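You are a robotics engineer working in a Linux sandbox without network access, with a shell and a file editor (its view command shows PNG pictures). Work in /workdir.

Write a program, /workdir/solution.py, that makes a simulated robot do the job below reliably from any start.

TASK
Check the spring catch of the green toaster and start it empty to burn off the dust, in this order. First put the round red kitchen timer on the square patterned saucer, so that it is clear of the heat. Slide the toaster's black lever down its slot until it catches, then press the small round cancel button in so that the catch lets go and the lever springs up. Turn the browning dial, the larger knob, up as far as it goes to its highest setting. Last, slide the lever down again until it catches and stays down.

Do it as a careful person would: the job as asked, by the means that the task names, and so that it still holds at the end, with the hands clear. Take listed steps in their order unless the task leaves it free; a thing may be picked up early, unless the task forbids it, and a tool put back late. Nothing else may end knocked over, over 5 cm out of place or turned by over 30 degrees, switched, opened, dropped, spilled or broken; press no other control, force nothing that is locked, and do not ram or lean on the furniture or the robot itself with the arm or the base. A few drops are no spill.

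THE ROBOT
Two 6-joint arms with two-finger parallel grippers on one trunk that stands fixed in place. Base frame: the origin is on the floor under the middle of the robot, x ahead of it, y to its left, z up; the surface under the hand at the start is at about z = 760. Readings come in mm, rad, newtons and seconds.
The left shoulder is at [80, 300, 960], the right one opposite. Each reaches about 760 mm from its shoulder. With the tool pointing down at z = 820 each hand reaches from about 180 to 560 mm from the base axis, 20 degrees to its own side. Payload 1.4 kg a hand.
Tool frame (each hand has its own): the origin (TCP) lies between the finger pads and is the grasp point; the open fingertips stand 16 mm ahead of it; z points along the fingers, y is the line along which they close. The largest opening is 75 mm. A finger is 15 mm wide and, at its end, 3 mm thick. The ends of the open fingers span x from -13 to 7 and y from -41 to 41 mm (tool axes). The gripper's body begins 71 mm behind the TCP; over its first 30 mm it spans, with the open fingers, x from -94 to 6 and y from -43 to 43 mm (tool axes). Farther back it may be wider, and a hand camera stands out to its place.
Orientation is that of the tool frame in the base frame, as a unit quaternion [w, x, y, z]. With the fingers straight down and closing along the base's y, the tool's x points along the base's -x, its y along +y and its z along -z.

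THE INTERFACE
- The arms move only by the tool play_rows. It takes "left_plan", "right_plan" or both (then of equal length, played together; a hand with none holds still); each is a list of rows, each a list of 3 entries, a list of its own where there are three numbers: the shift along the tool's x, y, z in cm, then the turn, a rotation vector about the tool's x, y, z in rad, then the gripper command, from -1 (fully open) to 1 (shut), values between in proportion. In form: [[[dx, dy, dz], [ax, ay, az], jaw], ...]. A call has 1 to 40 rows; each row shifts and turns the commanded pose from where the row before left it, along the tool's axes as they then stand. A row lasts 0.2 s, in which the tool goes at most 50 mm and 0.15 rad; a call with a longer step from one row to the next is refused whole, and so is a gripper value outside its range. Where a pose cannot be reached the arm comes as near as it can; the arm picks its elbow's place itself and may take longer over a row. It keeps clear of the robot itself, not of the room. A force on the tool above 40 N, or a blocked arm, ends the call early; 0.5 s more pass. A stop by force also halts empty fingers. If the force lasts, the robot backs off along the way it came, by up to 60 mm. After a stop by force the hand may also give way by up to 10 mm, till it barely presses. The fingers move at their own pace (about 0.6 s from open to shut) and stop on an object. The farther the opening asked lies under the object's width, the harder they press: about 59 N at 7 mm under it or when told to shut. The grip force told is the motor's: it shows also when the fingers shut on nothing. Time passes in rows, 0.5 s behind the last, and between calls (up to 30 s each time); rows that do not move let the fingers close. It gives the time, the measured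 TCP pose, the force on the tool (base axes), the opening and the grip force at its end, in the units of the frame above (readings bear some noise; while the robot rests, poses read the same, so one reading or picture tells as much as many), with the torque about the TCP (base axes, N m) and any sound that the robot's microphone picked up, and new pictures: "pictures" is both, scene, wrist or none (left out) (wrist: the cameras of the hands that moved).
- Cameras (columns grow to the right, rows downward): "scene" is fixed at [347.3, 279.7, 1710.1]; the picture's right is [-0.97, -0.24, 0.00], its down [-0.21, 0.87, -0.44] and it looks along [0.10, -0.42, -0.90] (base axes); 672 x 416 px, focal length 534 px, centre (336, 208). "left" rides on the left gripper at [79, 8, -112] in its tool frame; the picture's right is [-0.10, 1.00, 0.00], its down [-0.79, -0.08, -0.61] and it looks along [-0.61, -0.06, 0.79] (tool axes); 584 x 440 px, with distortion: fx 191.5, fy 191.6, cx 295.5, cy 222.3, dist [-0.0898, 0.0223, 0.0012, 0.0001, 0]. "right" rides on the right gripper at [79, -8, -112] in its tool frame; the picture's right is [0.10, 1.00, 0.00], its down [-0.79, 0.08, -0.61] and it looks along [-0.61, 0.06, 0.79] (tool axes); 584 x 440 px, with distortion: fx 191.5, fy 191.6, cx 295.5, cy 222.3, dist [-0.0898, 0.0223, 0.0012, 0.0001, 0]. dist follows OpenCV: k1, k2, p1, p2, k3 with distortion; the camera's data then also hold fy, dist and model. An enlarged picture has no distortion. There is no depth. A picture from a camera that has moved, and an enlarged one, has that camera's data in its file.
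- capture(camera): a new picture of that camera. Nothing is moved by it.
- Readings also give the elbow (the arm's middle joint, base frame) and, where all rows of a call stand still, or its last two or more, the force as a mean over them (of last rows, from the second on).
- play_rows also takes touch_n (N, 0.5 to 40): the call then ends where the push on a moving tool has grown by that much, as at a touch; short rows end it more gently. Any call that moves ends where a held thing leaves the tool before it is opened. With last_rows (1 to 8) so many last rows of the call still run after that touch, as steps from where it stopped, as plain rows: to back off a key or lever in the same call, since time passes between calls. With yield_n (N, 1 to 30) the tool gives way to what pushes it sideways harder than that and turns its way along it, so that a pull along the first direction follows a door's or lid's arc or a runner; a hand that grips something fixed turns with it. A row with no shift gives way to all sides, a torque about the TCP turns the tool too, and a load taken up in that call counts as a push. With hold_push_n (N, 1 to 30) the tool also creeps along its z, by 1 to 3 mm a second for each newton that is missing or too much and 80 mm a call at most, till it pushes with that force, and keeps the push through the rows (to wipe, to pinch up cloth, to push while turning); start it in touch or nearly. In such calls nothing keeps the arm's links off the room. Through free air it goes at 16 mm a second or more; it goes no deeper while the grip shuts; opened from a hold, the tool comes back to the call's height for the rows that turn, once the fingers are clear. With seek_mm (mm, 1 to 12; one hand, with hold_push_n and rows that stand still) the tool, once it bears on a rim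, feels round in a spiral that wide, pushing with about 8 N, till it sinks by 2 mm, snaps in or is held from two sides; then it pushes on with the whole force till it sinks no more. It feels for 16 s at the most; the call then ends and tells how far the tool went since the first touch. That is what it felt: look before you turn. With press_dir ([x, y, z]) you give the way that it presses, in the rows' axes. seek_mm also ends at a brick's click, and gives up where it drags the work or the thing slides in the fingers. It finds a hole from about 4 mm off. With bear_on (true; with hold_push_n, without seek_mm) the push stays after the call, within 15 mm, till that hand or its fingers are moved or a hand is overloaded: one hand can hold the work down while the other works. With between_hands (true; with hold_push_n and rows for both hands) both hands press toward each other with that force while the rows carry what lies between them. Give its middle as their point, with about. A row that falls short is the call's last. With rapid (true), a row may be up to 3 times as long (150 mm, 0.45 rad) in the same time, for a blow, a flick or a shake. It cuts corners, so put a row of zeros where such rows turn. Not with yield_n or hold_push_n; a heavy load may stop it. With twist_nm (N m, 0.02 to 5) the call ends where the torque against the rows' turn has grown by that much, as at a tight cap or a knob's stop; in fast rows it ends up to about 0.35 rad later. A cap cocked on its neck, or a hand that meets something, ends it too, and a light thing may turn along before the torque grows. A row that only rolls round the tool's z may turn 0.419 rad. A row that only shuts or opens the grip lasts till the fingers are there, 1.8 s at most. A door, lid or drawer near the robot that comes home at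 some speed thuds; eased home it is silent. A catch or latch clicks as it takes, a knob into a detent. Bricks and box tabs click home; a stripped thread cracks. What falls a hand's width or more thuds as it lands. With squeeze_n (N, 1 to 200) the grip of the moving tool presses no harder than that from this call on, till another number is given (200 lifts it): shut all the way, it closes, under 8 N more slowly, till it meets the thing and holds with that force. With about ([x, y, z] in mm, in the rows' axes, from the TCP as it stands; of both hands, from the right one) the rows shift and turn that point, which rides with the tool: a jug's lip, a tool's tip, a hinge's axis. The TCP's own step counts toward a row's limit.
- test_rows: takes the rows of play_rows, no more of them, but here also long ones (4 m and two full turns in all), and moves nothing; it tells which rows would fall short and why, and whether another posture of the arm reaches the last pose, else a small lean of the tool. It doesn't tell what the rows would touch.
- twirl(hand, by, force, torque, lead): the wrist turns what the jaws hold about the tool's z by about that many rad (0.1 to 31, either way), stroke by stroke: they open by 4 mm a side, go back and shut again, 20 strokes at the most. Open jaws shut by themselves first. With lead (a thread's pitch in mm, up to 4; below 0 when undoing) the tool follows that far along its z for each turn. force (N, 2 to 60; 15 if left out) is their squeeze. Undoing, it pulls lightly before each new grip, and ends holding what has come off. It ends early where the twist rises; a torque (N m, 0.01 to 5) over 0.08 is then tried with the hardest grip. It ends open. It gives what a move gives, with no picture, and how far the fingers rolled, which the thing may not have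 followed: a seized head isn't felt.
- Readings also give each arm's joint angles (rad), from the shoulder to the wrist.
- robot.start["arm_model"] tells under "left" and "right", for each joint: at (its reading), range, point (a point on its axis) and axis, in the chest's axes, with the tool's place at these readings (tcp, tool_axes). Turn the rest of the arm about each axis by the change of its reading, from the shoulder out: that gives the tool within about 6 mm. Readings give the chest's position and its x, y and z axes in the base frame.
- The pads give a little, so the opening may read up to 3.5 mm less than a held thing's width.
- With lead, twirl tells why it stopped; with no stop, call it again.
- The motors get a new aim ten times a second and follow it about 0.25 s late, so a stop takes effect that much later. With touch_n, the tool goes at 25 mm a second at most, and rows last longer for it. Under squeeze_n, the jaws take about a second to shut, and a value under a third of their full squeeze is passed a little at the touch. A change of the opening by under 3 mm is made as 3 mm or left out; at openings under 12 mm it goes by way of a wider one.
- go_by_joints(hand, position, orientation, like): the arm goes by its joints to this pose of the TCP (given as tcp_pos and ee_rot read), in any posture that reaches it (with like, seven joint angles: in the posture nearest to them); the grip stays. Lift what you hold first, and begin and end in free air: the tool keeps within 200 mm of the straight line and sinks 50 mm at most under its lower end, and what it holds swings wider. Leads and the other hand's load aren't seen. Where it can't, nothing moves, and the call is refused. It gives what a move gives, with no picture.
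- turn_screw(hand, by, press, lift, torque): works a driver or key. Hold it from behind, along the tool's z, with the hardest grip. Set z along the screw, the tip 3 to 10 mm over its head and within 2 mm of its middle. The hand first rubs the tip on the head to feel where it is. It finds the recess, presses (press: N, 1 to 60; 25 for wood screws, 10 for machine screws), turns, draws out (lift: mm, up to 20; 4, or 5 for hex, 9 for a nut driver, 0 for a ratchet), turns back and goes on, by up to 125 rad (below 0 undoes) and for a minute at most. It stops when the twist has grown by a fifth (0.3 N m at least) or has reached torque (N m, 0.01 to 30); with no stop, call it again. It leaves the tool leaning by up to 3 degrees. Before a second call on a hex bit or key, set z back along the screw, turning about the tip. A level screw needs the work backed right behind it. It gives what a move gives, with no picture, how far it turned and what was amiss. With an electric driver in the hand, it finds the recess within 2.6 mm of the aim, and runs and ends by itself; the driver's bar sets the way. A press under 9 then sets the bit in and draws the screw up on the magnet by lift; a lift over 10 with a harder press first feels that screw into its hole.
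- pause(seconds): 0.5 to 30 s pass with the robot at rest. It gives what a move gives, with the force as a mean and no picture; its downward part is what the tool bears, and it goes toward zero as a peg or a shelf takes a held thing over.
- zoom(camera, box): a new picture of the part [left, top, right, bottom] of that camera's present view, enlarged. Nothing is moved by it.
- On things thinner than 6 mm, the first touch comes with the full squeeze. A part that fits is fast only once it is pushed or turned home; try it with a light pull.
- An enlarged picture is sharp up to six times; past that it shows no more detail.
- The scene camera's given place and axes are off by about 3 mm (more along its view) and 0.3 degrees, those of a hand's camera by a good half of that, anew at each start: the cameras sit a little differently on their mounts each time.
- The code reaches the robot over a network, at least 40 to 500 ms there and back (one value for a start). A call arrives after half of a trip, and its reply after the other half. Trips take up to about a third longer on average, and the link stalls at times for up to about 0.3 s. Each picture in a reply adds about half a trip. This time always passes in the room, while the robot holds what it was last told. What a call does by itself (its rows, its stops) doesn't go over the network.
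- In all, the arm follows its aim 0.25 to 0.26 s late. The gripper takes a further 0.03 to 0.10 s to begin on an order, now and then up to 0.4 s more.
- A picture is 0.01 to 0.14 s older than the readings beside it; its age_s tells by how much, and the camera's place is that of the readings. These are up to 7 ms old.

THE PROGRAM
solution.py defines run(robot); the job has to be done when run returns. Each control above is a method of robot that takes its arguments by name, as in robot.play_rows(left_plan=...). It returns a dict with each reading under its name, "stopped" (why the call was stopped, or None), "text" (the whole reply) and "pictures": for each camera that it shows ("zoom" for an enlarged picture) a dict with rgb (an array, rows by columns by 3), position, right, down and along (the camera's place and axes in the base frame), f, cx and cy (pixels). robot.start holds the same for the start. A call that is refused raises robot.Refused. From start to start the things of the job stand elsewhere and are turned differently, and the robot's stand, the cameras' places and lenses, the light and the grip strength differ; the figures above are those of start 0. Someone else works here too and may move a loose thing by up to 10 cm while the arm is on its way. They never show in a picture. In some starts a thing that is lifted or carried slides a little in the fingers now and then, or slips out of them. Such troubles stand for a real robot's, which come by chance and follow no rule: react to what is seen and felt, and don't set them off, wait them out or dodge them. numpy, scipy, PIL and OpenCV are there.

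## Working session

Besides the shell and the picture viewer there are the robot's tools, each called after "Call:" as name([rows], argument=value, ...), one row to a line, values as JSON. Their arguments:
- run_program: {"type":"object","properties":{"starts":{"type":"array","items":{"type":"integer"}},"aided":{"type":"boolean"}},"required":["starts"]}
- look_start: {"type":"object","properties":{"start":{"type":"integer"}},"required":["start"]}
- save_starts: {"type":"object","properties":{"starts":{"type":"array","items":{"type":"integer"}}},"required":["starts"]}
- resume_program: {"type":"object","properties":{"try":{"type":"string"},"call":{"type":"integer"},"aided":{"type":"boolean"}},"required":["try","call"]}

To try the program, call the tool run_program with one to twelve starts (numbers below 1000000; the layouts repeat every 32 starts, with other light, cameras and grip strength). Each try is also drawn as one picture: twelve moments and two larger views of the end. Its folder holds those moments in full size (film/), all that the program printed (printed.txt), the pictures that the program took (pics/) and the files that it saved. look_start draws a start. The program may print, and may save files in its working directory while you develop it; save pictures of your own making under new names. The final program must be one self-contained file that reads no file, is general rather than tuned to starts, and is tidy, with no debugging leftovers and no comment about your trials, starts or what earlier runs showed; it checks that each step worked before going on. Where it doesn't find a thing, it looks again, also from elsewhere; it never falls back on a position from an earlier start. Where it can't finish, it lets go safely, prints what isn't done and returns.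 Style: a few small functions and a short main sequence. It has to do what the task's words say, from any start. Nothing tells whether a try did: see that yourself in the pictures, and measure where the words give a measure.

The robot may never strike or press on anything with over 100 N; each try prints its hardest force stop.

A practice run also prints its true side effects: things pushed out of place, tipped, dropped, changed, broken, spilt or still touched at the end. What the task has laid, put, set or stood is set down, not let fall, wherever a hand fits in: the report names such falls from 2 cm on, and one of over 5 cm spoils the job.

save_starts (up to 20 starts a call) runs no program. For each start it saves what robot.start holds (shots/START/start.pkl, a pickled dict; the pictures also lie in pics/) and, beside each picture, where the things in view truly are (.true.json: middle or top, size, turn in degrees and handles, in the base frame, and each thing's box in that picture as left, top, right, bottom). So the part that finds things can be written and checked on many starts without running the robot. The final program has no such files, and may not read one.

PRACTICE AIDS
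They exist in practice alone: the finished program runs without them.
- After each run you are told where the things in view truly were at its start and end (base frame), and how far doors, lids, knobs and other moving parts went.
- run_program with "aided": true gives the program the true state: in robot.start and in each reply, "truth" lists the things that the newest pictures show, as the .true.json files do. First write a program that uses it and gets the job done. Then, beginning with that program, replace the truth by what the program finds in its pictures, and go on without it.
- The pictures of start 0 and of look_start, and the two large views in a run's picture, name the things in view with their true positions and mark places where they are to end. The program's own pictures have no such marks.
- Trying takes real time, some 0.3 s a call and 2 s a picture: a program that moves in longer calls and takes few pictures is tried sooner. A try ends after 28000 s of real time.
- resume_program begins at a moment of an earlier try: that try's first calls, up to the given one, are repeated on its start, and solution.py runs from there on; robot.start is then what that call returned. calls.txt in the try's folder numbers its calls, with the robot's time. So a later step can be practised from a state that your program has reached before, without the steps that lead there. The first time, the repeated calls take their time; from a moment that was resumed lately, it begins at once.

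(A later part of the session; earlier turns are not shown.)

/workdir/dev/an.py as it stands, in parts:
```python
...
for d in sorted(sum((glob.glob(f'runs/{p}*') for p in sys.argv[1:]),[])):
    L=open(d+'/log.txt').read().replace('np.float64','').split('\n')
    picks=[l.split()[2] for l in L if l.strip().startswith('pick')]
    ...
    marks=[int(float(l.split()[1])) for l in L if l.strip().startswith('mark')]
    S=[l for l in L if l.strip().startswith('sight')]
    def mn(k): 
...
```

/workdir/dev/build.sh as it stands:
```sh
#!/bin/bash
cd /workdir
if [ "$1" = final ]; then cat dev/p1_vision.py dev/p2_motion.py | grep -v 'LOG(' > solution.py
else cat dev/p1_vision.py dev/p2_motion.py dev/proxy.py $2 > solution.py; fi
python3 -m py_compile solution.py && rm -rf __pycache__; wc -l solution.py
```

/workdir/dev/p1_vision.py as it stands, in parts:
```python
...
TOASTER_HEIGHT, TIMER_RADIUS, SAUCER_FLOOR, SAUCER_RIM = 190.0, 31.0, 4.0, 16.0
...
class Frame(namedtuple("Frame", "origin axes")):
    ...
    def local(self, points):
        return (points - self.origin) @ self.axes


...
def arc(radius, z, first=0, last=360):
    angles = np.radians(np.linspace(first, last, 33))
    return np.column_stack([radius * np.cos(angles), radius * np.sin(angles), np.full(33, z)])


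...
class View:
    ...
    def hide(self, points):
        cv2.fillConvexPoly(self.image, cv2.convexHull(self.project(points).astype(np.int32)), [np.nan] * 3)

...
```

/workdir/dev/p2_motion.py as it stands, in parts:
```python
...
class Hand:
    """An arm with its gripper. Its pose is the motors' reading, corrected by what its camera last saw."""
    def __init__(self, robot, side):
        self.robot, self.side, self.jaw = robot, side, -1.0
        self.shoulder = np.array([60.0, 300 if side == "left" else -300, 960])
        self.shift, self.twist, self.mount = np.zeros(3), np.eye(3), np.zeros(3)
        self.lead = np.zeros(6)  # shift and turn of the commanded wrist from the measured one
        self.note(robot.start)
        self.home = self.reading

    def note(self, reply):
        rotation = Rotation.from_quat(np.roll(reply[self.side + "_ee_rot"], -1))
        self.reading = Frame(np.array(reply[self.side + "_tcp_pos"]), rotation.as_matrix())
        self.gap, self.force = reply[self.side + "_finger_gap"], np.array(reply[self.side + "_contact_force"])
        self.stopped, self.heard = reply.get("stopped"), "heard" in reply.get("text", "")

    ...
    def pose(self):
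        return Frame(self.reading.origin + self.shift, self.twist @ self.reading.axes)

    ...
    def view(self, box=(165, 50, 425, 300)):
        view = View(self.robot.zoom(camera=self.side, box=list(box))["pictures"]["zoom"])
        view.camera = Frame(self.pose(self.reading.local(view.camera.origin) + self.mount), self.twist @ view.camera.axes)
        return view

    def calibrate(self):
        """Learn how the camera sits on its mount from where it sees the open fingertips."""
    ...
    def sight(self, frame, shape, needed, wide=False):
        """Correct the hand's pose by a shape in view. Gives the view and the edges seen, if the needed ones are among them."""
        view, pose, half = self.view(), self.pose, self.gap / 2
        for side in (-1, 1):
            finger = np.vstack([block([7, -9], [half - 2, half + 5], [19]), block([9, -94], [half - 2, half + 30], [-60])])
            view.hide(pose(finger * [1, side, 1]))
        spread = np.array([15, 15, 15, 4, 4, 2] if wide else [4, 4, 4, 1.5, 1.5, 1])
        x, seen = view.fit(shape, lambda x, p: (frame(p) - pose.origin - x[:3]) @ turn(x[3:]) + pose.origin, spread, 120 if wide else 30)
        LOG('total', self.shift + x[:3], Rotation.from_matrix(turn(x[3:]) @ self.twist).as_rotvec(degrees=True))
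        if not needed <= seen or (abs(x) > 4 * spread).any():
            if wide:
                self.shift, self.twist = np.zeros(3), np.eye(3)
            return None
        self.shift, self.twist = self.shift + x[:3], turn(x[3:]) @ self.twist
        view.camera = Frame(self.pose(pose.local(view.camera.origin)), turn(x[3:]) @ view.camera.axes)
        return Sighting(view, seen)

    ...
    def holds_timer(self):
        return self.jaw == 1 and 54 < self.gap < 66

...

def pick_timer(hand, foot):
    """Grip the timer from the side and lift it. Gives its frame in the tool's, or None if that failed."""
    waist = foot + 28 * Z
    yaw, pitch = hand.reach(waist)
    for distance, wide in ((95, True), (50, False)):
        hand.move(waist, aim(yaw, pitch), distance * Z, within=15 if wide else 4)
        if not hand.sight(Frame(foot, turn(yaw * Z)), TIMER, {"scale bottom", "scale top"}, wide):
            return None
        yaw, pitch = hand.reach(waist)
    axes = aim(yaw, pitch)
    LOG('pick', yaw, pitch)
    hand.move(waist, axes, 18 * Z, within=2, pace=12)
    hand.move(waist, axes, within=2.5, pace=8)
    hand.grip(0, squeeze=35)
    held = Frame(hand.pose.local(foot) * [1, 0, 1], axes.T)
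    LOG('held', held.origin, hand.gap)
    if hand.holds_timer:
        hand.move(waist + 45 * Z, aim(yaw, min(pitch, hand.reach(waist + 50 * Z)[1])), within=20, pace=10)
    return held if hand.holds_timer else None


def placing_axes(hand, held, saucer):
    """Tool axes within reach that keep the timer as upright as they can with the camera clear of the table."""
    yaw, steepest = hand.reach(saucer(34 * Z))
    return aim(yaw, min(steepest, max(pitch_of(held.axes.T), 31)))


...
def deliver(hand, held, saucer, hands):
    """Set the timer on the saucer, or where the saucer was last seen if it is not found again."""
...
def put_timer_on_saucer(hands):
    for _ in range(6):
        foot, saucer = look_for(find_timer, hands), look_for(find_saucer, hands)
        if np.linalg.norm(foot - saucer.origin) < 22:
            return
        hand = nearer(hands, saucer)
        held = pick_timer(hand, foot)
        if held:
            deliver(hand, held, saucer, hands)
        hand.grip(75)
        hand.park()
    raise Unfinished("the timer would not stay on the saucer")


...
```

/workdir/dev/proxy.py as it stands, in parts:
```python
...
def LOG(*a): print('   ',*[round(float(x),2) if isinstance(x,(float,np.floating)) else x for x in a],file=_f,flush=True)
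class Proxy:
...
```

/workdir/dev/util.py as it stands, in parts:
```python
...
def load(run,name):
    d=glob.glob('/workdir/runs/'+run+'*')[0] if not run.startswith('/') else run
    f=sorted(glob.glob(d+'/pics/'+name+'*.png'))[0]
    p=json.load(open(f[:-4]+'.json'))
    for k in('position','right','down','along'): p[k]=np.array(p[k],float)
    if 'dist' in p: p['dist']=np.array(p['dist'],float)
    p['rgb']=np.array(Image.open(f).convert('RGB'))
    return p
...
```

Call:
run_program(starts=[59,60,65,72,73,81], aided=true)

```text
start 59: the program ran to its end; ended at 205 s after 175 calls; force stops 0; side effects: none; picture: runs/023_start59/film.png
truly, at the start (base frame, mm): kitchen timer middle [593.0, -130.0, 967.0], turned 91.0 degrees; square patterned saucer middle [664.0, 90.0, 768.0], turned -100.0 degrees; toaster lever middle [661.0, -130.0, 886.0], slid to -0.0 (shut 0.0, open 76.0); toaster cancel button middle [555.0, -100.0, 798.0], slid to -0.0 (shut 0.0, open 2.0); toaster browning dial middle [552.0, -160.0, 798.0], turned to 100.0 degrees (shut 0.0, open 250.0); red napkin middle [470.0, 300.0, 760.0], its own corners [[580.0, 190.0, 760.0], [580.0, 410.0, 760.0], [360.0, 410.0, 760.0], [360.0, 190.0, 760.0]], 100% lying open; dial middle [592.0, -131.0, 997.0], turned to 0.0 degrees (shut 0.0, open 355.0); green napkin middle [471.0, -601.0, 762.0], its own corners [[524.0, -655.0, 760.0], [525.0, -654.0, 761.0], [524.0, -653.0, 761.0], [521.0, -655.0, 762.0]], 26% lying open; toaster middle [692.0, -130.0, 855.0], turned -90.0 degrees; pot of thyme middle [770.0, 290.0, 896.0], turned 77.0 degrees; water jug middle [708.0, -573.0, 840.0], turned -70.0 degrees
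truly, at the end (base frame, mm): kitchen timer middle [664.0, 87.0, 781.0], turned 108.0 degrees; square patterned saucer middle [664.0, 90.0, 768.0], turned -100.0 degrees; toaster lever middle [661.0, -130.0, 811.0], slid to 75.4 (shut 0.0, open 76.0); toaster cancel button middle [555.0, -101.0, 798.0], slid to -0.0 (shut 0.0, open 2.0); toaster browning dial middle [551.0, -161.0, 798.0], turned to 250.0 degrees (shut 0.0, open 250.0); red napkin middle [470.0, 300.0, 760.0], its own corners [[580.0, 190.0, 760.0], [580.0, 410.0, 760.0], [360.0, 410.0, 760.0], [360.0, 190.0, 760.0]], 100% lying open; green napkin middle [471.0, -601.0, 762.0], its own corners [[524.0, -655.0, 760.0], [525.0, -654.0, 761.0], [524.0, -653.0, 761.0], [521.0, -655.0, 762.0]], 26% lying open; toaster middle [692.0, -130.0, 855.0], turned -90.0 degrees; dial middle [664.0, 87.0, 812.0], turned to 0.1 degrees (shut 0.0, open 355.0); pot of thyme middle [770.0, 290.0, 896.0], turned 77.0 degrees; water jug middle [708.0, -573.0, 840.0], turned -70.0 degrees
truly, parts that move: toaster lever slides from 0 (shut) to 76 (open) mm: -0 at the start, -0 to 75.8 on the way, 75.4 at the end; toaster cancel button slides from 0 (shut) to 2 (open) mm: -0 at the start, -0 to 1.5 on the way, -0 at the end; toaster browning dial turns from 0 (shut) to 250 (open) degrees: 100 at the start, 100 to 250 on the way, 250 at the end; dial turns from 0 (shut) to 355 (open) degrees: 0 at the start, 0 to 0.1 on the way, 0.1 at the end

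start 60: the program ran to its end; ended at 187 s after 169 calls; force stops 0; side effects: none; picture: runs/023_start60/film.png
truly, at the start (base frame, mm): kitchen timer middle [593.0, -130.0, 967.0], turned 91.0 degrees; square patterned saucer middle [574.0, 61.0, 768.0], turned 116.0 degrees; toaster lever middle [661.0, -130.0, 886.0], slid to -0.0 (shut 0.0, open 76.0); toaster cancel button middle [555.0, -100.0, 798.0], slid to -0.0 (shut 0.0, open 2.0); toaster browning dial middle [552.0, -160.0, 798.0], turned to 100.0 degrees (shut 0.0, open 250.0); red napkin middle [470.0, 300.0, 760.0], its own corners [[580.0, 190.0, 760.0], [580.0, 410.0, 760.0], [360.0, 410.0, 760.0], [360.0, 190.0, 760.0]], 100% lying open; dial middle [592.0, -131.0, 997.0], turned to 0.0 degrees (shut 0.0, open 355.0); green napkin middle [471.0, -601.0, 762.0], its own corners [[524.0, -655.0, 760.0], [525.0, -654.0, 761.0], [524.0, -653.0, 761.0], [521.0, -655.0, 762.0]], 26% lying open; toaster middle [692.0, -130.0, 855.0], turned -90.0 degrees; pot of thyme middle [770.0, 290.0, 896.0], turned 77.0 degrees; water jug middle [708.0, -573.0, 840.0], turned -70.0 degrees
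truly, at the end (base frame, mm): kitchen timer middle [570.0, 59.0, 781.0], turned 101.0 degrees; square patterned saucer middle [574.0, 61.0, 768.0], turned 116.0 degrees; toaster lever middle [661.0, -131.0, 811.0], slid to 75.4 (shut 0.0, open 76.0); toaster cancel button middle [555.0, -101.0, 798.0], slid to -0.0 (shut 0.0, open 2.0); toaster browning dial middle [551.0, -161.0, 798.0], turned to 250.0 degrees (shut 0.0, open 250.0); red napkin middle [470.0, 300.0, 760.0], its own corners [[580.0, 190.0, 760.0], [580.0, 410.0, 760.0], [360.0, 410.0, 760.0], [360.0, 190.0, 760.0]], 100% lying open; dial middle [570.0, 59.0, 812.0], turned to 0.0 degrees (shut 0.0, open 355.0); toaster middle [692.0, -130.0, 855.0], turned -90.0 degrees; green napkin middle [471.0, -601.0, 762.0], its own corners [[524.0, -655.0, 760.0], [525.0, -654.0, 761.0], [524.0, -653.0, 761.0], [521.0, -655.0, 762.0]], 26% lying open; pot of thyme middle [770.0, 290.0, 896.0], turned 77.0 degrees; water jug middle [708.0, -573.0, 840.0], turned -70.0 degrees
truly, parts that move: toaster lever slides from 0 (shut) to 76 (open) mm: -0 at the start, -0 to 76 on the way, 75.4 at the end; toaster cancel button slides from 0 (shut) to 2 (open) mm: -0 at the start, -0 to 1 on the way, -0 at the end; toaster browning dial turns from 0 (shut) to 250 (open) degrees: 100 at the start, 100 to 250 on the way, 250 at the end; dial turns from 0 (shut) to 355 (open) degrees: 0 at the start, 0 to 0 on the way, 0 at the end

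start 65: the program ran to its end; ended at 220 s after 183 calls; force stops 0; side effects: none; picture: runs/023_start65/film.png
truly, at the start (base frame, mm): kitchen timer middle [643.0, -130.0, 967.0], turned 91.0 degrees; square patterned saucer middle [649.0, 94.0, 768.0], turned -33.0 degrees; toaster lever middle [711.0, -130.0, 886.0], slid to -0.0 (shut 0.0, open 76.0); toaster cancel button middle [605.0, -100.0, 798.0], slid to -0.0 (shut 0.0, open 2.0); toaster browning dial middle [602.0, -160.0, 798.0], turned to 100.0 degrees (shut 0.0, open 250.0); red napkin middle [520.0, 300.0, 760.0], its own corners [[630.0, 190.0, 760.0], [630.0, 410.0, 760.0], [410.0, 410.0, 760.0], [410.0, 190.0, 760.0]], 100% lying open; dial middle [642.0, -131.0, 997.0], turned to 0.0 degrees (shut 0.0, open 355.0); green napkin middle [521.0, -601.0, 762.0], its own corners [[574.0, -655.0, 760.0], [575.0, -654.0, 761.0], [574.0, -653.0, 761.0], [571.0, -655.0, 762.0]], 26% lying open; toaster middle [742.0, -130.0, 855.0], turned -90.0 degrees; pot of thyme middle [820.0, 290.0, 896.0], turned 77.0 degrees; water jug middle [758.0, -573.0, 840.0], turned -70.0 degrees
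truly, at the end (base frame, mm): kitchen timer middle [658.0, 92.0, 781.0], turned 107.0 degrees; square patterned saucer middle [649.0, 94.0, 768.0], turned -33.0 degrees; toaster lever middle [711.0, -129.0, 811.0], slid to 75.4 (shut 0.0, open 76.0); toaster cancel button middle [605.0, -99.0, 798.0], slid to -0.0 (shut 0.0, open 2.0); toaster browning dial middle [601.0, -159.0, 798.0], turned to 250.0 degrees (shut 0.0, open 250.0); red napkin middle [520.0, 300.0, 760.0], its own corners [[630.0, 190.0, 760.0], [630.0, 410.0, 760.0], [410.0, 410.0, 760.0], [410.0, 190.0, 760.0]], 100% lying open; dial middle [658.0, 92.0, 812.0], turned to 0.4 degrees (shut 0.0, open 355.0); green napkin middle [521.0, -601.0, 762.0], its own corners [[574.0, -655.0, 760.0], [575.0, -654.0, 761.0], [574.0, -653.0, 761.0], [571.0, -655.0, 762.0]], 26% lying open; toaster middle [742.0, -129.0, 855.0], turned -90.0 degrees; pot of thyme middle [820.0, 290.0, 896.0], turned 77.0 degrees
truly, parts that move: toaster lever slides from 0 (shut) to 76 (open) mm: -0 at the start, -0 to 75.8 on the way, 75.4 at the end; toaster cancel button slides from 0 (shut) to 2 (open) mm: -0 at the start, -0 to 1.1 on the way, -0 at the end; toaster browning dial turns from 0 (shut) to 250 (open) degrees: 100 at the start, 100 to 250 on the way, 250 at the end; dial turns from 0 (shut) to 355 (open) degrees: 0 at the start, 0 to 0.4 on the way, 0.4 at the end

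start 72: the program ran to its end; ended at 200 s after 179 calls; force stops 0; side effects: none; picture: runs/023_start72/film.png
truly, at the start (base frame, mm): kitchen timer middle [643.0, -130.0, 967.0], turned 91.0 degrees; square patterned saucer middle [602.0, 110.0, 768.0], turned -165.0 degrees; toaster lever middle [711.0, -130.0, 886.0], slid to -0.0 (shut 0.0, open 76.0); toaster cancel button middle [605.0, -100.0, 798.0], slid to -0.0 (shut 0.0, open 2.0); toaster browning dial middle [602.0, -160.0, 798.0], turned to 100.0 degrees (shut 0.0, open 250.0); red napkin middle [520.0, 300.0, 760.0], its own corners [[630.0, 190.0, 760.0], [630.0, 410.0, 760.0], [410.0, 410.0, 760.0], [410.0, 190.0, 760.0]], 100% lying open; dial middle [642.0, -131.0, 997.0], turned to 0.0 degrees (shut 0.0, open 355.0); green napkin middle [521.0, -601.0, 762.0], its own corners [[574.0, -655.0, 760.0], [575.0, -654.0, 761.0], [574.0, -653.0, 761.0], [571.0, -655.0, 762.0]], 26% lying open; toaster middle [742.0, -130.0, 855.0], turned -90.0 degrees; pot of thyme middle [820.0, 290.0, 896.0], turned 77.0 degrees; water jug middle [758.0, -573.0, 840.0], turned -70.0 degrees
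truly, at the end (base frame, mm): kitchen timer middle [603.0, 110.0, 781.0], turned 106.0 degrees; square patterned saucer middle [602.0, 110.0, 768.0], turned -165.0 degrees; toaster lever middle [711.0, -130.0, 811.0], slid to 75.4 (shut 0.0, open 76.0); toaster cancel button middle [605.0, -99.0, 798.0], slid to -0.0 (shut 0.0, open 2.0); toaster browning dial middle [601.0, -159.0, 798.0], turned to 250.0 degrees (shut 0.0, open 250.0); red napkin middle [520.0, 300.0, 760.0], its own corners [[630.0, 190.0, 760.0], [630.0, 410.0, 760.0], [410.0, 410.0, 760.0], [410.0, 190.0, 760.0]], 100% lying open; dial middle [603.0, 110.0, 812.0], turned to 0.1 degrees (shut 0.0, open 355.0); green napkin middle [521.0, -601.0, 762.0], its own corners [[574.0, -655.0, 760.0], [575.0, -654.0, 761.0], [574.0, -653.0, 761.0], [571.0, -655.0, 762.0]], 26% lying open; toaster middle [742.0, -130.0, 855.0], turned -90.0 degrees; pot of thyme middle [820.0, 290.0, 896.0], turned 77.0 degrees
truly, parts that move: toaster lever slides from 0 (shut) to 76 (open) mm: -0 at the start, -0 to 75.6 on the way, 75.4 at the end; toaster cancel button slides from 0 (shut) to 2 (open) mm: -0 at the start, -0 to 0.8 on the way, -0 at the end; toaster browning dial turns from 0 (shut) to 250 (open) degrees: 100 at the start, 100 to 250 on the way, 250 at the end; dial turns from 0 (shut) to 355 (open) degrees: 0 at the start, 0 to 0.1 on the way, 0.1 at the end

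start 73: the program ran to its end; ended at 238 s after 179 calls; force stops 0; side effects: none; picture: runs/023_start73/film.png
truly, at the start (base frame, mm): kitchen timer middle [593.0, -80.0, 967.0], turned 91.0 degrees; square patterned saucer middle [577.0, 96.0, 768.0], turned 99.0 degrees; toaster lever middle [661.0, -80.0, 886.0], slid to -0.0 (shut 0.0, open 76.0); toaster cancel button middle [555.0, -50.0, 798.0], slid to -0.0 (shut 0.0, open 2.0); toaster browning dial middle [552.0, -110.0, 798.0], turned to 100.0 degrees (shut 0.0, open 250.0); red napkin middle [470.0, 350.0, 760.0], its own corners [[580.0, 240.0, 760.0], [580.0, 460.0, 760.0], [360.0, 460.0, 760.0], [360.0, 240.0, 760.0]], 100% lying open; green napkin middle [471.0, -551.0, 762.0], its own corners [[524.0, -605.0, 760.0], [525.0, -604.0, 761.0], [524.0, -603.0, 761.0], [521.0, -605.0, 762.0]], 26% lying open; dial middle [592.0, -81.0, 997.0], turned to 0.0 degrees (shut 0.0, open 355.0); toaster middle [692.0, -80.0, 855.0], turned -90.0 degrees; water jug middle [708.0, -523.0, 840.0], turned -70.0 degrees; pot of thyme middle [770.0, 340.0, 896.0], turned 77.0 degrees; table fork middle [481.0, -700.0, 761.0], turned 0.0 degrees
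truly, at the end (base frame, mm): kitchen timer middle [576.0, 96.0, 781.0], turned 104.0 degrees; square patterned saucer middle [577.0, 96.0, 768.0], turned 99.0 degrees; toaster lever middle [661.0, -79.0, 811.0], slid to 75.4 (shut 0.0, open 76.0); toaster cancel button middle [555.0, -49.0, 798.0], slid to -0.0 (shut 0.0, open 2.0); toaster browning dial middle [551.0, -109.0, 798.0], turned to 250.0 degrees (shut 0.0, open 250.0); red napkin middle [470.0, 350.0, 760.0], its own corners [[580.0, 240.0, 760.0], [580.0, 460.0, 760.0], [360.0, 460.0, 760.0], [360.0, 240.0, 760.0]], 100% lying open; dial middle [576.0, 96.0, 812.0], turned to 0.0 degrees (shut 0.0, open 355.0); green napkin middle [471.0, -551.0, 762.0], its own corners [[524.0, -605.0, 760.0], [525.0, -604.0, 761.0], [524.0, -603.0, 761.0], [521.0, -605.0, 762.0]], 26% lying open; pot of thyme middle [770.0, 340.0, 896.0], turned 77.0 degrees; toaster middle [692.0, -80.0, 855.0], turned -90.0 degrees; water jug middle [708.0, -523.0, 840.0], turned -70.0 degrees; table fork middle [481.0, -700.0, 761.0], turned 0.0 degrees
truly, parts that move: toaster lever slides from 0 (shut) to 76 (open) mm: -0 at the start, -0 to 76 on the way, 75.4 at the end; toaster cancel button slides from 0 (shut) to 2 (open) mm: -0 at the start, -0 to 0.9 on the way, -0 at the end; toaster browning dial turns from 0 (shut) to 250 (open) degrees: 100 at the start, 100 to 250 on the way, 250 at the end; dial turns from 0 (shut) to 355 (open) degrees: 0 at the start, 0 to 0 on the way, 0 at the end

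start 81: the program ran to its end; ended at 236 s after 169 calls; force stops 0; side effects: none; picture: runs/023_start81/film.png
truly, at the start (base frame, mm): kitchen timer middle [643.0, -130.0, 967.0], turned 91.0 degrees; square patterned saucer middle [709.0, 98.0, 768.0], turned 86.0 degrees; toaster lever middle [711.0, -130.0, 886.0], slid to -0.0 (shut 0.0, open 76.0); toaster cancel button middle [605.0, -100.0, 798.0], slid to -0.0 (shut 0.0, open 2.0); toaster browning dial middle [602.0, -160.0, 798.0], turned to 100.0 degrees (shut 0.0, open 250.0); red napkin middle [520.0, 300.0, 760.0], its own corners [[630.0, 190.0, 760.0], [630.0, 410.0, 760.0], [410.0, 410.0, 760.0], [410.0, 190.0, 760.0]], 100% lying open; dial middle [642.0, -131.0, 997.0], turned to 0.0 degrees (shut 0.0, open 355.0); green napkin middle [521.0, -601.0, 762.0], its own corners [[574.0, -655.0, 760.0], [575.0, -654.0, 761.0], [574.0, -653.0, 761.0], [571.0, -655.0, 762.0]], 26% lying open; toaster middle [742.0, -130.0, 855.0], turned -90.0 degrees; pot of thyme middle [820.0, 290.0, 896.0], turned 77.0 degrees; water jug middle [758.0, -573.0, 840.0], turned -70.0 degrees
truly, at the end (base frame, mm): kitchen timer middle [708.0, 92.0, 781.0], turned 115.0 degrees; square patterned saucer middle [709.0, 98.0, 768.0], turned 85.0 degrees; toaster lever middle [711.0, -130.0, 811.0], slid to 75.4 (shut 0.0, open 76.0); toaster cancel button middle [605.0, -99.0, 798.0], slid to -0.0 (shut 0.0, open 2.0); toaster browning dial middle [601.0, -159.0, 798.0], turned to 250.0 degrees (shut 0.0, open 250.0); red napkin middle [520.0, 300.0, 760.0], its own corners [[630.0, 190.0, 760.0], [630.0, 410.0, 760.0], [410.0, 410.0, 760.0], [410.0, 190.0, 760.0]], 100% lying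 open; green napkin middle [521.0, -601.0, 762.0], its own corners [[574.0, -655.0, 760.0], [575.0, -654.0, 761.0], [574.0, -653.0, 761.0], [571.0, -655.0, 762.0]], 26% lying open; dial middle [708.0, 92.0, 812.0], turned to 0.2 degrees (shut 0.0, open 355.0); toaster middle [742.0, -130.0, 855.0], turned -90.0 degrees; pot of thyme middle [820.0, 290.0, 896.0], turned 77.0 degrees
truly, parts that move: toaster lever slides from 0 (shut) to 76 (open) mm: -0 at the start, -0 to 76 on the way, 75.4 at the end; toaster cancel button slides from 0 (shut) to 2 (open) mm: -0 at the start, -0 to 0.9 on the way, -0 at the end; toaster browning dial turns from 0 (shut) to 250 (open) degrees: 100 at the start, 100 to 250 on the way, 250 at the end; dial turns from 0 (shut) to 355 (open) degrees: 0 at the start, 0 to 0.2 on the way, 0.2 at the end
```

```bash
cd /workdir && sed -i "s/S=\[l for l in L if l.strip().startswith('sight')\]/S=[l for l in L if l.strip().startswith('sight') and '-1:' not in l]/" dev/an.py; python3 dev/an.py 023 | cut -c1-230; for s in 59 60 65 72 73 81; do echo == $s; grep -E "FAKE find_(t|s)[ia]|scale|rim|pick|foot|saucer " runs/023_start$s/log.txt | sed "s/'//g; s/np.float64//g; s/  */ /g" | cut -c1-130; done
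```

```text
023_start59 pick 26 [(29, -1)] pl 31.0 tilt 6 e 44 | Fl 18 lag 62 btn [[-2.4, -0.7, -3.0]] mark [96, 138, 180, 221, 252] | min [93, 96, 98, 93, 100] 81 9 [0.91, 0.93, 0.73]   
023_start60 pick 26 [(29, 0)] pl 31.0 tilt 6 e 44 | Fl 10 lag 31 btn [[-4.2, 0.2, -3.6]] mark [97, 137, 179, 221, 253] | min [100, 100, 97, 91, 100] 82 9 [0.86, 0.91, 0.88]   
023_start65 pick 16 [(30, -3)] pl 31.0 tilt 15 e 42 | Fl 12 lag 46 btn [[-3.4, -0.6, -4.3]] mark [98, 137, 180, 224, 254] | min [100, 91, 98, 86, 100] 85 9 [0.82, 0.89, 0.89]   
023_start72 pick 12 [(27, 1)] pl 31.0 tilt 19 e 46 | Fl 12 lag 57 btn [[-6.2, -1.2, -3.2]] mark [96, 136, 178, 219, 254, 255] | min [97, 88, 97, 89, 100] 86 11 [0.88, 0.92, 0.96]   
023_start73 pick 38 [(31, 0)] pl 38.0 tilt 4 e 41 | Fl 10 lag 35 btn [[-4.0, 0.3, -3.7]] mark [98, 136, 176, 215, 252, 253] | min [100, 100, 85, 91, 100] 87 9 [0.82, 0.88, 0.96]   
023_start81 pick 12 [(29, -1)] pl 31.0 tilt 20 e 44 | Fl 11 lag 37 btn [[-3.6, -0.1, -4.5]] mark [98, 138, 179, 220, 251] | min [87, 13, 99, 87, 100] 84 8 [0.86, 0.9, 0.85]   
== 59
 FAKE find_timer [-63.8 24. 0. ]
 saucer 0.93 [656. 88. 776.]
 FAKE find_saucer [27.7 30.9 0. ]
 sight [-66.4 8.1 13.8 -0.3 1.6 0.2] {scale bottom: 100, scale top: 100, left: 100, right: 100}
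 saucer 0.93 [656. 88. 776.]
 sight [-9.1 -9.6 13.2 -1. 0.8 -0.3] {scale bottom: 100, scale top: 100, left: 85, right: 90}
 sight [-8.3 0.7 -2.4 0.1 -0.6 -0.2] {scale bottom: 93, scale top: 96, left: 84, right: 88}
 pick -38.14 26
 sight [ 6.6 3.8 1.2 0.3 -1.9 1.8] {rim: 98}
 sight [ 1. 1.5 -1.1 0.1 -0. 0.1] {rim: 98}
 foot [ 2.3 -1.6 -2.3]
 saucer 0.93 [656. 88. 776.]
 saucer 0.93 [656. 88. 776.]
== 60
 FAKE find_timer [-45.9 -28.2 0. ]
 saucer 0.91 [578. 58. 776.]
 FAKE find_saucer [-43.4 -3.6 0. ]
 sight [-39.2 -29. 7.3 -0.6 2.2 -2. ] {scale bottom: 100, scale top: 100, left: 95, right: 95}
 sight [-8.4 -3.3 -3.3 -0.6 -1.3 -0.3] {scale bottom: 100, scale top: 100, left: 65, right: 96}
 pick -38.41 26
 sight [-12.2 15.6 0.1 0.3 -2.1 2.6] {rim: 99}
 sight [ 0.5 -0.2 -0.9 0.3 -0.2 0.5] {rim: 97}
 foot [ 1.4 -1.8 -4.3]
 saucer 0.91 [578. 58. 776.]
 saucer 0.92 [578. 58. 776.]
== 65
 FAKE find_timer [-3.8 54.4 0. ]
 saucer 0.89 [644. 94. 776.]
 FAKE find_saucer [ 4.3 62. 0. ]
 sight [-6.2 54.2 -6.2 0.4 2.9 1.7] {scale bottom: 100, scale top: 100, left: 94, right: 77}
 sight [ 1. 3.9 -2.1 0.1 -0.9 0.4] {scale bottom: 100, scale top: 91, left: 81, right: 88}
 pick -36.59 16
 sight [-5.7 15.3 4.2 0.6 -0.1 11. ] {rim: 99}
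 saucer 0.89 [644. 94. 776.]
 sight [-3.6 0.9 -4.5 1.4 1.7 -0.1] {rim: 98}
 sight [-0.3 0.8 -0.5 0. 0.1 0.1] {rim: 98}
 foot [ 4.7 -2.7 -2.8]
 saucer 0.9 [644. 94. 776.]
 saucer 0.9 [644. 94. 776.]
== 72
 FAKE find_timer [-77.3 23.1 0. ]
 saucer 0.92 [604. 112. 776.]
 FAKE find_saucer [-3.8 59.1 0. ]
 sight [-69.4 20. 13.1 0.8 2.3 -0.4] {scale bottom: 100, scale top: 100, left: 86, right: 100}
 saucer 0.93 [604. 112. 776.]
 sight [-1.4 0.7 6.1 -1.2 -1.1 0.6] {scale bottom: 100, scale top: 100, left: 81, right: 77}
 sight [-1.4 1.1 0.1 0.3 0.8 0.1] {scale bottom: 97, scale top: 88, left: 84, right: 96}
 pick -36.13 12
 sight [ 4.2 -1.7 -0.8 0.7 -1.3 -1.2] {rim: 99}
 sight [ 0.4 -0.1 0.5 0.1 0.1 0.1] {rim: 97}
 foot [ 4. -1.6 -4.6]
 saucer 0.92 [604. 112. 776.]
 saucer 0.93 [604. 112. 776.]
== 73
 FAKE find_timer [-86.6 -24.2 0. ]
 saucer 0.88 [576. 94. 776.]
 FAKE find_saucer [-27.5 95.8 0. ]
 sight [-71.9 -29.5 0.2 3.2 4.6 -0.9] {scale bottom: 100, scale top: 100, left: 75, right: 100}
 saucer 0.88 [576. 94. 776.]
 sight [ 2. -1.5 -2. 2.5 2.9 -0.3] {scale bottom: 100, scale top: 100, left: 100, right: 90}
 sight [-2.4 1.5 -1.9 0.3 -0.2 -0.1] {scale bottom: 100, scale top: 100, left: 92, right: 88}
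 pick -35.62 38
 sight [ 4.2 -2.2 -1. -1. -2.2 0.6] {rim: 98}
 sight [ 1.4 -1. -0.7 0.1 -0.3 0. ] {rim: 85}
 foot [ 4.6 -1.7 -4.8]
 saucer 0.88 [576. 94. 776.]
 saucer 0.88 [574. 94. 776.]
== 81
 FAKE find_timer [ -8.3 -81.8 0. ]
 saucer 0.9 [714. 98. 776.]
 FAKE find_saucer [72.5 63.4 0. ]
 sight [-70.3 -38.8 6. -10.2 -1.3 -2.9] {scale bottom: 87, scale top: 13, left: 54, right: 23}
 saucer 0.9 [714. 98. 776.]
 sight [-5.9 0.6 3.1 -4.8 4.3 -0.1] {scale bottom: 100, scale top: 100, left: 85, right: 85}
 sight [ 0.6 -0.5 -2.2 -0.5 0.6 0. ] {scale bottom: 97, scale top: 72, left: 88, right: 92}
 pick -36.16 12
 sight [ 8. 2.2 1.4 -0.3 -3.7 0.3] {rim: 99}
 sight [ 0.1 0. -0.3 0.2 0.1 0.4] {rim: 99}
 foot [ 2.6 1. -2.8]
 saucer 0.9 [714. 98. 776.]
 saucer 0.9 [714. 98. 776.]
```

```bash
cd /workdir && grep -n -B1 "rim" runs/023_start73/log.txt | cut -c1-100; ls runs/023_start73/pics/*.png | head -16
```

```text
62-28 zoom left 
63:    sight [ 4.2 -2.2 -1.  -1.  -2.2  0.6] {'rim': 98}
--
67-30 zoom left tim=[512.0, 119.0, 836.0]
68:    sight [ 1.4 -1.  -0.7  0.1 -0.3  0. ] {'rim': 85}
runs/023_start73/pics/000_left.png
runs/023_start73/pics/000_right.png
runs/023_start73/pics/000_scene.png
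runs/023_start73/pics/001_zoom.png
runs/023_start73/pics/002_zoom.png
runs/023_start73/pics/003_scene.png
runs/023_start73/pics/004_scene.png
runs/023_start73/pics/006_zoom.png
runs/023_start73/pics/013_scene.png
runs/023_start73/pics/014_scene.png
runs/023_start73/pics/016_zoom.png
runs/023_start73/pics/020_zoom.png
runs/023_start73/pics/033_zoom.png
runs/023_start73/pics/036_zoom.png
runs/023_start73/pics/046_scene.png
runs/023_start73/pics/047_scene.png
```

```bash
cd /workdir && python3 - <<'E'
from PIL import Image
ims=[Image.open(f'runs/023_start73/pics/{n}_zoom.png').convert('RGB') for n in ('033','036')]
w,h=ims[0].size
o=Image.new('RGB',(2*w,h))
for i,m in enumerate(ims): o.paste(m,(i*w,0))
o.resize((w*3//2,h*3//4)).save('/tmp/o.png')
E
```

```text
(no output)
```

View /tmp/o.png

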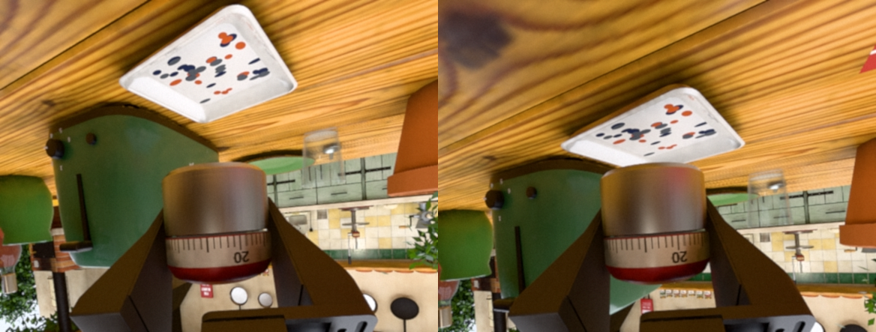

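```bash
cd /workdir && cat > dev/ed.py <<'E'
def edit(p,pairs):
    s=open(p).read()
    for a,b in pairs:
        assert s.count(a)==1,(s.count(a),a); s=s.replace(a,b)
    open(p,'w').write(s)
E
python3 - <<'E'
import sys; sys.path.insert(0,'dev'); from ed import edit
edit('dev/p2_motion.py',[
('''        self.note(robot.start)
''','''        self.load = None  # the frame of the gripped timer in the tool's
        self.note(robot.start)
'''),
('''            view.hide(pose(finger * [1, side, 1]))
''','''            view.hide(pose(finger * [1, side, 1]))
        if self.holds_timer:
            view.hide(pose(self.load(np.vstack([arc(TIMER_RADIUS + 4, z) for z in (-4, 60)]))))
'''),
('''return self.jaw == 1 and 54 < self.gap < 66''','''return self.load is not None and self.jaw == 1 and abs(self.gap - 2 * TIMER_RADIUS + 2) < 6'''),
('''"""Grip the timer from the side and lift it. Gives its frame in the tool's, or None if that failed."""''','''"""Grip the timer from the side and lift it, if the hand's camera finds it where expected."""'''),
('''wide):
            return None
        yaw''','''wide):
            return
        yaw'''),
('''    held = Frame(hand.pose.local(foot) * [1, 0, 1], axes.T)
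    LOG('held', held.origin, hand.gap)''','''    hand.load = Frame(hand.pose.local(foot) * [1, 0, 1], axes.T)
    LOG('held', hand.load.origin, hand.gap)'''),
('''    return held if hand.holds_timer else None
''',''),
('''        held = pick_timer(hand, foot)
        if held:
            deliver(hand, held, saucer, hands)
''','''        pick_timer(hand, foot)
        if hand.holds_timer:
            deliver(hand, saucer, hands)
'''),
])
s=open('dev/p2_motion.py').read()
s=s.replace('hand, held, saucer','hand, saucer').replace('held.axes','hand.load.axes').replace('held.origin','hand.load.origin')
open('dev/p2_motion.py','w').write(s)
E
sed -n '/^# -* the timer/,/^# -* the toaster/p' dev/p2_motion.py
cat > dev/e7.py <<'E'


def run(robot):
    rng=np.random.default_rng(int(robot.start['pictures']['scene']['rgb'].sum()))
    robot=Proxy(robot); hands=[Hand(robot,'right'),Hand(robot,'left')]
    for h in hands: h.calibrate()
    real=set_down; n=[0]
    def wrong(hand,saucer):
        n[0]+=1
        if n[0]<=3:
            off=[np.array([-115,40,-3]),np.array([-40,45,12]),np.array([20,115,-3])][n[0]-1]+np.r_[rng.uniform(-10,10,2),0]
            LOG('WRONG',off); saucer=Frame(saucer.origin+off,saucer.axes)
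        real(hand,saucer)
    globals()['set_down']=wrong
    try: put_timer_on_saucer(hands)
    except Unfinished as e: print(e)
E
dev/build.sh dev dev/e7.py
```

```text
# ---------------------------------------------------------------- the timer

def pick_timer(hand, foot):
    """Grip the timer from the side and lift it, if the hand's camera finds it where expected."""
    waist = foot + 28 * Z
    yaw, pitch = hand.reach(waist)
    for distance, wide in ((95, True), (50, False)):
        hand.move(waist, aim(yaw, pitch), distance * Z, within=15 if wide else 4)
        if not hand.sight(Frame(foot, turn(yaw * Z)), TIMER, {"scale bottom", "scale top"}, wide):
            return
        yaw, pitch = hand.reach(waist)
    axes = aim(yaw, pitch)
    LOG('pick', yaw, pitch)
    hand.move(waist, axes, 18 * Z, within=2, pace=12)
    hand.move(waist, axes, within=2.5, pace=8)
    hand.grip(0, squeeze=35)
    hand.load = Frame(hand.pose.local(foot) * [1, 0, 1], axes.T)
    LOG('held', hand.load.origin, hand.gap)
    if hand.holds_timer:
        hand.move(waist + 45 * Z, aim(yaw, min(pitch, hand.reach(waist + 50 * Z)[1])), within=20, pace=10)


def placing_axes(hand, saucer):
    """Tool axes within reach that keep the timer as upright as they can with the camera clear of the table."""
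    yaw, steepest = hand.reach(saucer(34 * Z))
    return aim(yaw, min(steepest, max(pitch_of(hand.load.axes.T), 31)))


def carry(hand, saucer):
    """Swing the timer round the shoulder, clear of the toaster, and down toward the saucer. Tells whether that was seen."""
    hand.shift = hand.shift.clip(-25, 25)  # more than that is not the hand's error: the timer had been moved
    yaw, _ = hand.reach(saucer.origin)
    outward, here = turn(yaw * Z) @ X, hand.pose.origin
    far, near = (saucer.origin + height * (Z - 0.7 * outward) for height in (130, 90))
    radius = min(np.hypot(*(point - hand.shoulder)[:2]) for point in (here, far))
    beside = (hand.shoulder + radius * outward) * [1, 1, 0] + here[2] * Z
    hand.move(beside, aim(yaw, min(pitch_of(hand.load.axes.T), hand.reach(beside)[1])), within=25)
    for lookout, wide in ((far, True), (near, False)):
        if not hand.holds_timer:
            return False
        hand.move(lookout, placing_axes(hand, saucer), within=15 if wide else 8)
        if not hand.sight(saucer, SAUCER, {"rim"}, wide):
            return False
    return True


def set_down(hand, saucer):
    axes = placing_axes(hand, saucer)
    spot = saucer(SAUCER_FLOOR * Z) + TIMER_RADIUS * np.linalg.norm((axes @ hand.load.axes @ Z)[:2]) * Z
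    LOG('place', pitch_of(axes), pitch_of(hand.load.axes.T))
    hand.move(spot + 25 * Z, axes, hand.load.origin, within=4, pace=15)
    if hand.holds_timer:
        hand.step(spot - 16 * Z - 5 * axes @ Z * [1, 1, 0], axes, hand.load.origin, pace=5)
    LOG('foot', hand.pose(hand.load.origin) - spot)


def deliver(hand, saucer, hands):
    """Set the timer on the saucer, or where the saucer was last seen if it is not found again."""
    for _ in range(3):
        if carry(hand, saucer) or not hand.holds_timer:
            break
        with suppress(Unfinished):
            saucer = look_for(find_saucer, hands)
    else:
        carry(hand, saucer)
    if hand.holds_timer:
        set_down(hand, saucer)


def put_timer_on_saucer(hands):
    for _ in range(6):
        foot, saucer = look_for(find_timer, hands), look_for(find_saucer, hands)
        if np.linalg.norm(foot - saucer.origin) < 22:
            return
        hand = nearer(hands, saucer)
        pick_timer(hand, foot)
        if hand.holds_timer:
            deliver(hand, saucer, hands)
        hand.grip(75)
        hand.park()
    raise Unfinished("the timer would not stay on the saucer")


# ---------------------------------------------------------------- the toaster
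640 solution.py
```

Call:
run_program(starts=[73,66,71,88], aided=true)

```text
start 73: the program ran to its end; ended at 180 s after 135 calls; force stops 0; side effects: none; picture: runs/024_start73/film.png
truly, at the start (base frame, mm): kitchen timer middle [593.0, -80.0, 967.0], turned 91.0 degrees; square patterned saucer middle [577.0, 96.0, 768.0], turned 99.0 degrees; toaster lever middle [661.0, -80.0, 886.0], slid to -0.0 (shut 0.0, open 76.0); toaster cancel button middle [555.0, -50.0, 798.0], slid to -0.0 (shut 0.0, open 2.0); toaster browning dial middle [552.0, -110.0, 798.0], turned to 100.0 degrees (shut 0.0, open 250.0); red napkin middle [470.0, 350.0, 760.0], its own corners [[580.0, 240.0, 760.0], [580.0, 460.0, 760.0], [360.0, 460.0, 760.0], [360.0, 240.0, 760.0]], 100% lying open; green napkin middle [471.0, -551.0, 762.0], its own corners [[524.0, -605.0, 760.0], [525.0, -604.0, 761.0], [524.0, -603.0, 761.0], [521.0, -605.0, 762.0]], 26% lying open; dial middle [592.0, -81.0, 997.0], turned to 0.0 degrees (shut 0.0, open 355.0); toaster middle [692.0, -80.0, 855.0], turned -90.0 degrees; water jug middle [708.0, -523.0, 840.0], turned -70.0 degrees; pot of thyme middle [770.0, 340.0, 896.0], turned 77.0 degrees; table fork middle [481.0, -700.0, 761.0], turned 0.0 degrees
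truly, at the end (base frame, mm): kitchen timer middle [571.0, 94.0, 781.0], turned 89.0 degrees; square patterned saucer middle [574.0, 96.0, 768.0], turned 101.0 degrees; toaster lever middle [661.0, -80.0, 886.0], slid to -0.0 (shut 0.0, open 76.0); toaster cancel button middle [555.0, -50.0, 798.0], slid to -0.0 (shut 0.0, open 2.0); toaster browning dial middle [552.0, -110.0, 798.0], turned to 100.0 degrees (shut 0.0, open 250.0); red napkin middle [470.0, 351.0, 760.0], its own corners [[580.0, 244.0, 760.0], [579.0, 462.0, 760.0], [359.0, 460.0, 760.0], [361.0, 240.0, 760.0]], 100% lying open; dial middle [571.0, 94.0, 812.0], turned to 0.8 degrees (shut 0.0, open 355.0); green napkin middle [471.0, -551.0, 762.0], its own corners [[524.0, -605.0, 760.0], [525.0, -604.0, 761.0], [524.0, -603.0, 761.0], [521.0, -605.0, 762.0]], 26% lying open; toaster middle [692.0, -80.0, 855.0], turned -90.0 degrees; water jug middle [708.0, -523.0, 840.0], turned -70.0 degrees; pot of thyme middle [770.0, 340.0, 896.0], turned 77.0 degrees; table fork middle [481.0, -700.0, 761.0], turned 0.0 degrees
truly, parts that move: toaster lever slides from 0 (shut) to 76 (open) mm: -0 at the start, -0 to -0 on the way, -0 at the end; toaster cancel button slides from 0 (shut) to 2 (open) mm: -0 at the start, -0 to -0 on the way, -0 at the end; toaster browning dial turns from 0 (shut) to 250 (open) degrees: 100 at the start, 100 to 100 on the way, 100 at the end; dial turns from 0 (shut) to 355 (open) degrees: 0 at the start, 0 to 1.4 on the way, 0.8 at the end

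start 66: the program ran to its end; ended at 144 s after 114 calls; force stops 0; side effects: none; picture: runs/024_start66/film.png
truly, at the start (base frame, mm): kitchen timer middle [593.0, -130.0, 967.0], turned 91.0 degrees; square patterned saucer middle [666.0, 104.0, 768.0], turned -2.0 degrees; toaster lever middle [661.0, -130.0, 886.0], slid to -0.0 (shut 0.0, open 76.0); toaster cancel button middle [555.0, -100.0, 798.0], slid to -0.0 (shut 0.0, open 2.0); toaster browning dial middle [552.0, -160.0, 798.0], turned to 100.0 degrees (shut 0.0, open 250.0); red napkin middle [470.0, 300.0, 760.0], its own corners [[580.0, 190.0, 760.0], [580.0, 410.0, 760.0], [360.0, 410.0, 760.0], [360.0, 190.0, 760.0]], 100% lying open; dial middle [592.0, -131.0, 997.0], turned to 0.0 degrees (shut 0.0, open 355.0); green napkin middle [471.0, -601.0, 762.0], its own corners [[524.0, -655.0, 760.0], [525.0, -654.0, 761.0], [524.0, -653.0, 761.0], [521.0, -655.0, 762.0]], 26% lying open; toaster middle [692.0, -130.0, 855.0], turned -90.0 degrees; pot of thyme middle [770.0, 290.0, 896.0], turned 77.0 degrees; water jug middle [708.0, -573.0, 840.0], turned -70.0 degrees
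truly, at the end (base frame, mm): kitchen timer middle [669.0, 107.0, 781.0], turned 115.0 degrees; square patterned saucer middle [666.0, 104.0, 768.0], turned -2.0 degrees; toaster lever middle [661.0, -130.0, 886.0], slid to -0.0 (shut 0.0, open 76.0); toaster cancel button middle [555.0, -100.0, 798.0], slid to -0.0 (shut 0.0, open 2.0); toaster browning dial middle [552.0, -160.0, 798.0], turned to 100.0 degrees (shut 0.0, open 250.0); red napkin middle [470.0, 300.0, 760.0], its own corners [[580.0, 190.0, 760.0], [580.0, 410.0, 760.0], [360.0, 410.0, 760.0], [360.0, 190.0, 760.0]], 100% lying open; green napkin middle [471.0, -601.0, 762.0], its own corners [[524.0, -655.0, 760.0], [525.0, -654.0, 761.0], [524.0, -653.0, 761.0], [521.0, -655.0, 762.0]], 26% lying open; dial middle [669.0, 107.0, 812.0], turned to 0.1 degrees (shut 0.0, open 355.0); toaster middle [692.0, -130.0, 855.0], turned -90.0 degrees; pot of thyme middle [811.0, 309.0, 896.0], turned 74.0 degrees; water jug middle [708.0, -573.0, 840.0], turned -70.0 degrees
truly, parts that move: toaster lever slides from 0 (shut) to 76 (open) mm: -0 at the start, -0 to -0 on the way, -0 at the end; toaster cancel button slides from 0 (shut) to 2 (open) mm: -0 at the start, -0 to -0 on the way, -0 at the end; toaster browning dial turns from 0 (shut) to 250 (open) degrees: 100 at the start, 100 to 100 on the way, 100 at the end; dial turns from 0 (shut) to 355 (open) degrees: 0 at the start, 0 to 0.1 on the way, 0.1 at the end

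start 71: the program ran to its end; ended at 195 s after 153 calls; force stops 0; side effects: none; picture: runs/024_start71/film.png
truly, at the start (base frame, mm): kitchen timer middle [643.0, -130.0, 967.0], turned 91.0 degrees; square patterned saucer middle [702.0, 54.0, 768.0], turned 98.0 degrees; toaster lever middle [711.0, -130.0, 886.0], slid to -0.0 (shut 0.0, open 76.0); toaster cancel button middle [605.0, -100.0, 798.0], slid to -0.0 (shut 0.0, open 2.0); toaster browning dial middle [602.0, -160.0, 798.0], turned to 100.0 degrees (shut 0.0, open 250.0); red napkin middle [520.0, 300.0, 760.0], its own corners [[630.0, 190.0, 760.0], [630.0, 410.0, 760.0], [410.0, 410.0, 760.0], [410.0, 190.0, 760.0]], 100% lying open; dial middle [642.0, -131.0, 997.0], turned to 0.0 degrees (shut 0.0, open 355.0); green napkin middle [521.0, -601.0, 762.0], its own corners [[574.0, -655.0, 760.0], [575.0, -654.0, 761.0], [574.0, -653.0, 761.0], [571.0, -655.0, 762.0]], 26% lying open; toaster middle [742.0, -130.0, 855.0], turned -90.0 degrees; pot of thyme middle [820.0, 290.0, 896.0], turned 77.0 degrees; water jug middle [758.0, -573.0, 840.0], turned -70.0 degrees
truly, at the end (base frame, mm): kitchen timer middle [702.0, 56.0, 781.0], turned 117.0 degrees; square patterned saucer middle [702.0, 54.0, 768.0], turned 98.0 degrees; toaster lever middle [711.0, -130.0, 886.0], slid to -0.0 (shut 0.0, open 76.0); toaster cancel button middle [605.0, -100.0, 798.0], slid to -0.0 (shut 0.0, open 2.0); toaster browning dial middle [602.0, -160.0, 798.0], turned to 100.0 degrees (shut 0.0, open 250.0); red napkin middle [520.0, 300.0, 760.0], its own corners [[630.0, 190.0, 760.0], [630.0, 410.0, 760.0], [410.0, 410.0, 760.0], [410.0, 190.0, 760.0]], 100% lying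 open; green napkin middle [521.0, -601.0, 762.0], its own corners [[574.0, -655.0, 760.0], [575.0, -654.0, 761.0], [574.0, -653.0, 761.0], [571.0, -655.0, 762.0]], 26% lying open; toaster middle [742.0, -130.0, 855.0], turned -90.0 degrees; dial middle [702.0, 56.0, 812.0], turned to 0.5 degrees (shut 0.0, open 355.0); pot of thyme middle [820.0, 290.0, 896.0], turned 77.0 degrees; water jug middle [758.0, -573.0, 840.0], turned -70.0 degrees
truly, parts that move: toaster lever slides from 0 (shut) to 76 (open) mm: -0 at the start, -0 to -0 on the way, -0 at the end; toaster cancel button slides from 0 (shut) to 2 (open) mm: -0 at the start, -0 to -0 on the way, -0 at the end; toaster browning dial turns from 0 (shut) to 250 (open) degrees: 100 at the start, 100 to 100 on the way, 100 at the end; dial turns from 0 (shut) to 355 (open) degrees: 0 at the start, 0 to 0.5 on the way, 0.5 at the end

start 88: the program ran to its end; ended at 133 s after 115 calls; force stops 0; side effects: none; picture: runs/024_start88/film.png
truly, at the start (base frame, mm): kitchen timer middle [593.0, -130.0, 967.0], turned 91.0 degrees; square patterned saucer middle [504.0, 80.0, 768.0], turned -34.0 degrees; toaster lever middle [661.0, -130.0, 886.0], slid to -0.0 (shut 0.0, open 76.0); toaster cancel button middle [555.0, -100.0, 798.0], slid to -0.0 (shut 0.0, open 2.0); toaster browning dial middle [552.0, -160.0, 798.0], turned to 100.0 degrees (shut 0.0, open 250.0); red napkin middle [470.0, 300.0, 760.0], its own corners [[580.0, 190.0, 760.0], [580.0, 410.0, 760.0], [360.0, 410.0, 760.0], [360.0, 190.0, 760.0]], 100% lying open; dial middle [592.0, -131.0, 997.0], turned to 0.0 degrees (shut 0.0, open 355.0); green napkin middle [471.0, -601.0, 762.0], its own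 corners [[524.0, -655.0, 760.0], [525.0, -654.0, 761.0], [524.0, -653.0, 761.0], [521.0, -655.0, 762.0]], 26% lying open; toaster middle [692.0, -130.0, 855.0], turned -90.0 degrees; pot of thyme middle [770.0, 290.0, 896.0], turned 77.0 degrees; water jug middle [708.0, -573.0, 840.0], turned -70.0 degrees
truly, at the end (base frame, mm): kitchen timer middle [511.0, 79.0, 781.0], turned 108.0 degrees; square patterned saucer middle [504.0, 80.0, 768.0], turned -34.0 degrees; toaster lever middle [661.0, -130.0, 886.0], slid to -0.0 (shut 0.0, open 76.0); toaster cancel button middle [555.0, -100.0, 798.0], slid to -0.0 (shut 0.0, open 2.0); toaster browning dial middle [552.0, -160.0, 798.0], turned to 100.0 degrees (shut 0.0, open 250.0); red napkin middle [470.0, 300.0, 760.0], its own corners [[579.0, 190.0, 760.0], [580.0, 410.0, 760.0], [360.0, 411.0, 760.0], [359.0, 191.0, 760.0]], 100% lying open; dial middle [511.0, 79.0, 812.0], turned to 0.0 degrees (shut 0.0, open 355.0); green napkin middle [471.0, -601.0, 762.0], its own corners [[524.0, -655.0, 760.0], [525.0, -654.0, 761.0], [524.0, -653.0, 761.0], [521.0, -655.0, 762.0]], 26% lying open; toaster middle [692.0, -130.0, 855.0], turned -90.0 degrees; pot of thyme middle [770.0, 290.0, 896.0], turned 77.0 degrees; water jug middle [708.0, -573.0, 840.0], turned -70.0 degrees
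truly, parts that move: toaster lever slides from 0 (shut) to 76 (open) mm: -0 at the start, -0 to -0 on the way, -0 at the end; toaster cancel button slides from 0 (shut) to 2 (open) mm: -0 at the start, -0 to -0 on the way, -0 at the end; toaster browning dial turns from 0 (shut) to 250 (open) degrees: 100 at the start, 100 to 100 on the way, 100 at the end; dial turns from 0 (shut) to 355 (open) degrees: 0 at the start, 0 to 0.1 on the way, 0 at the end
```

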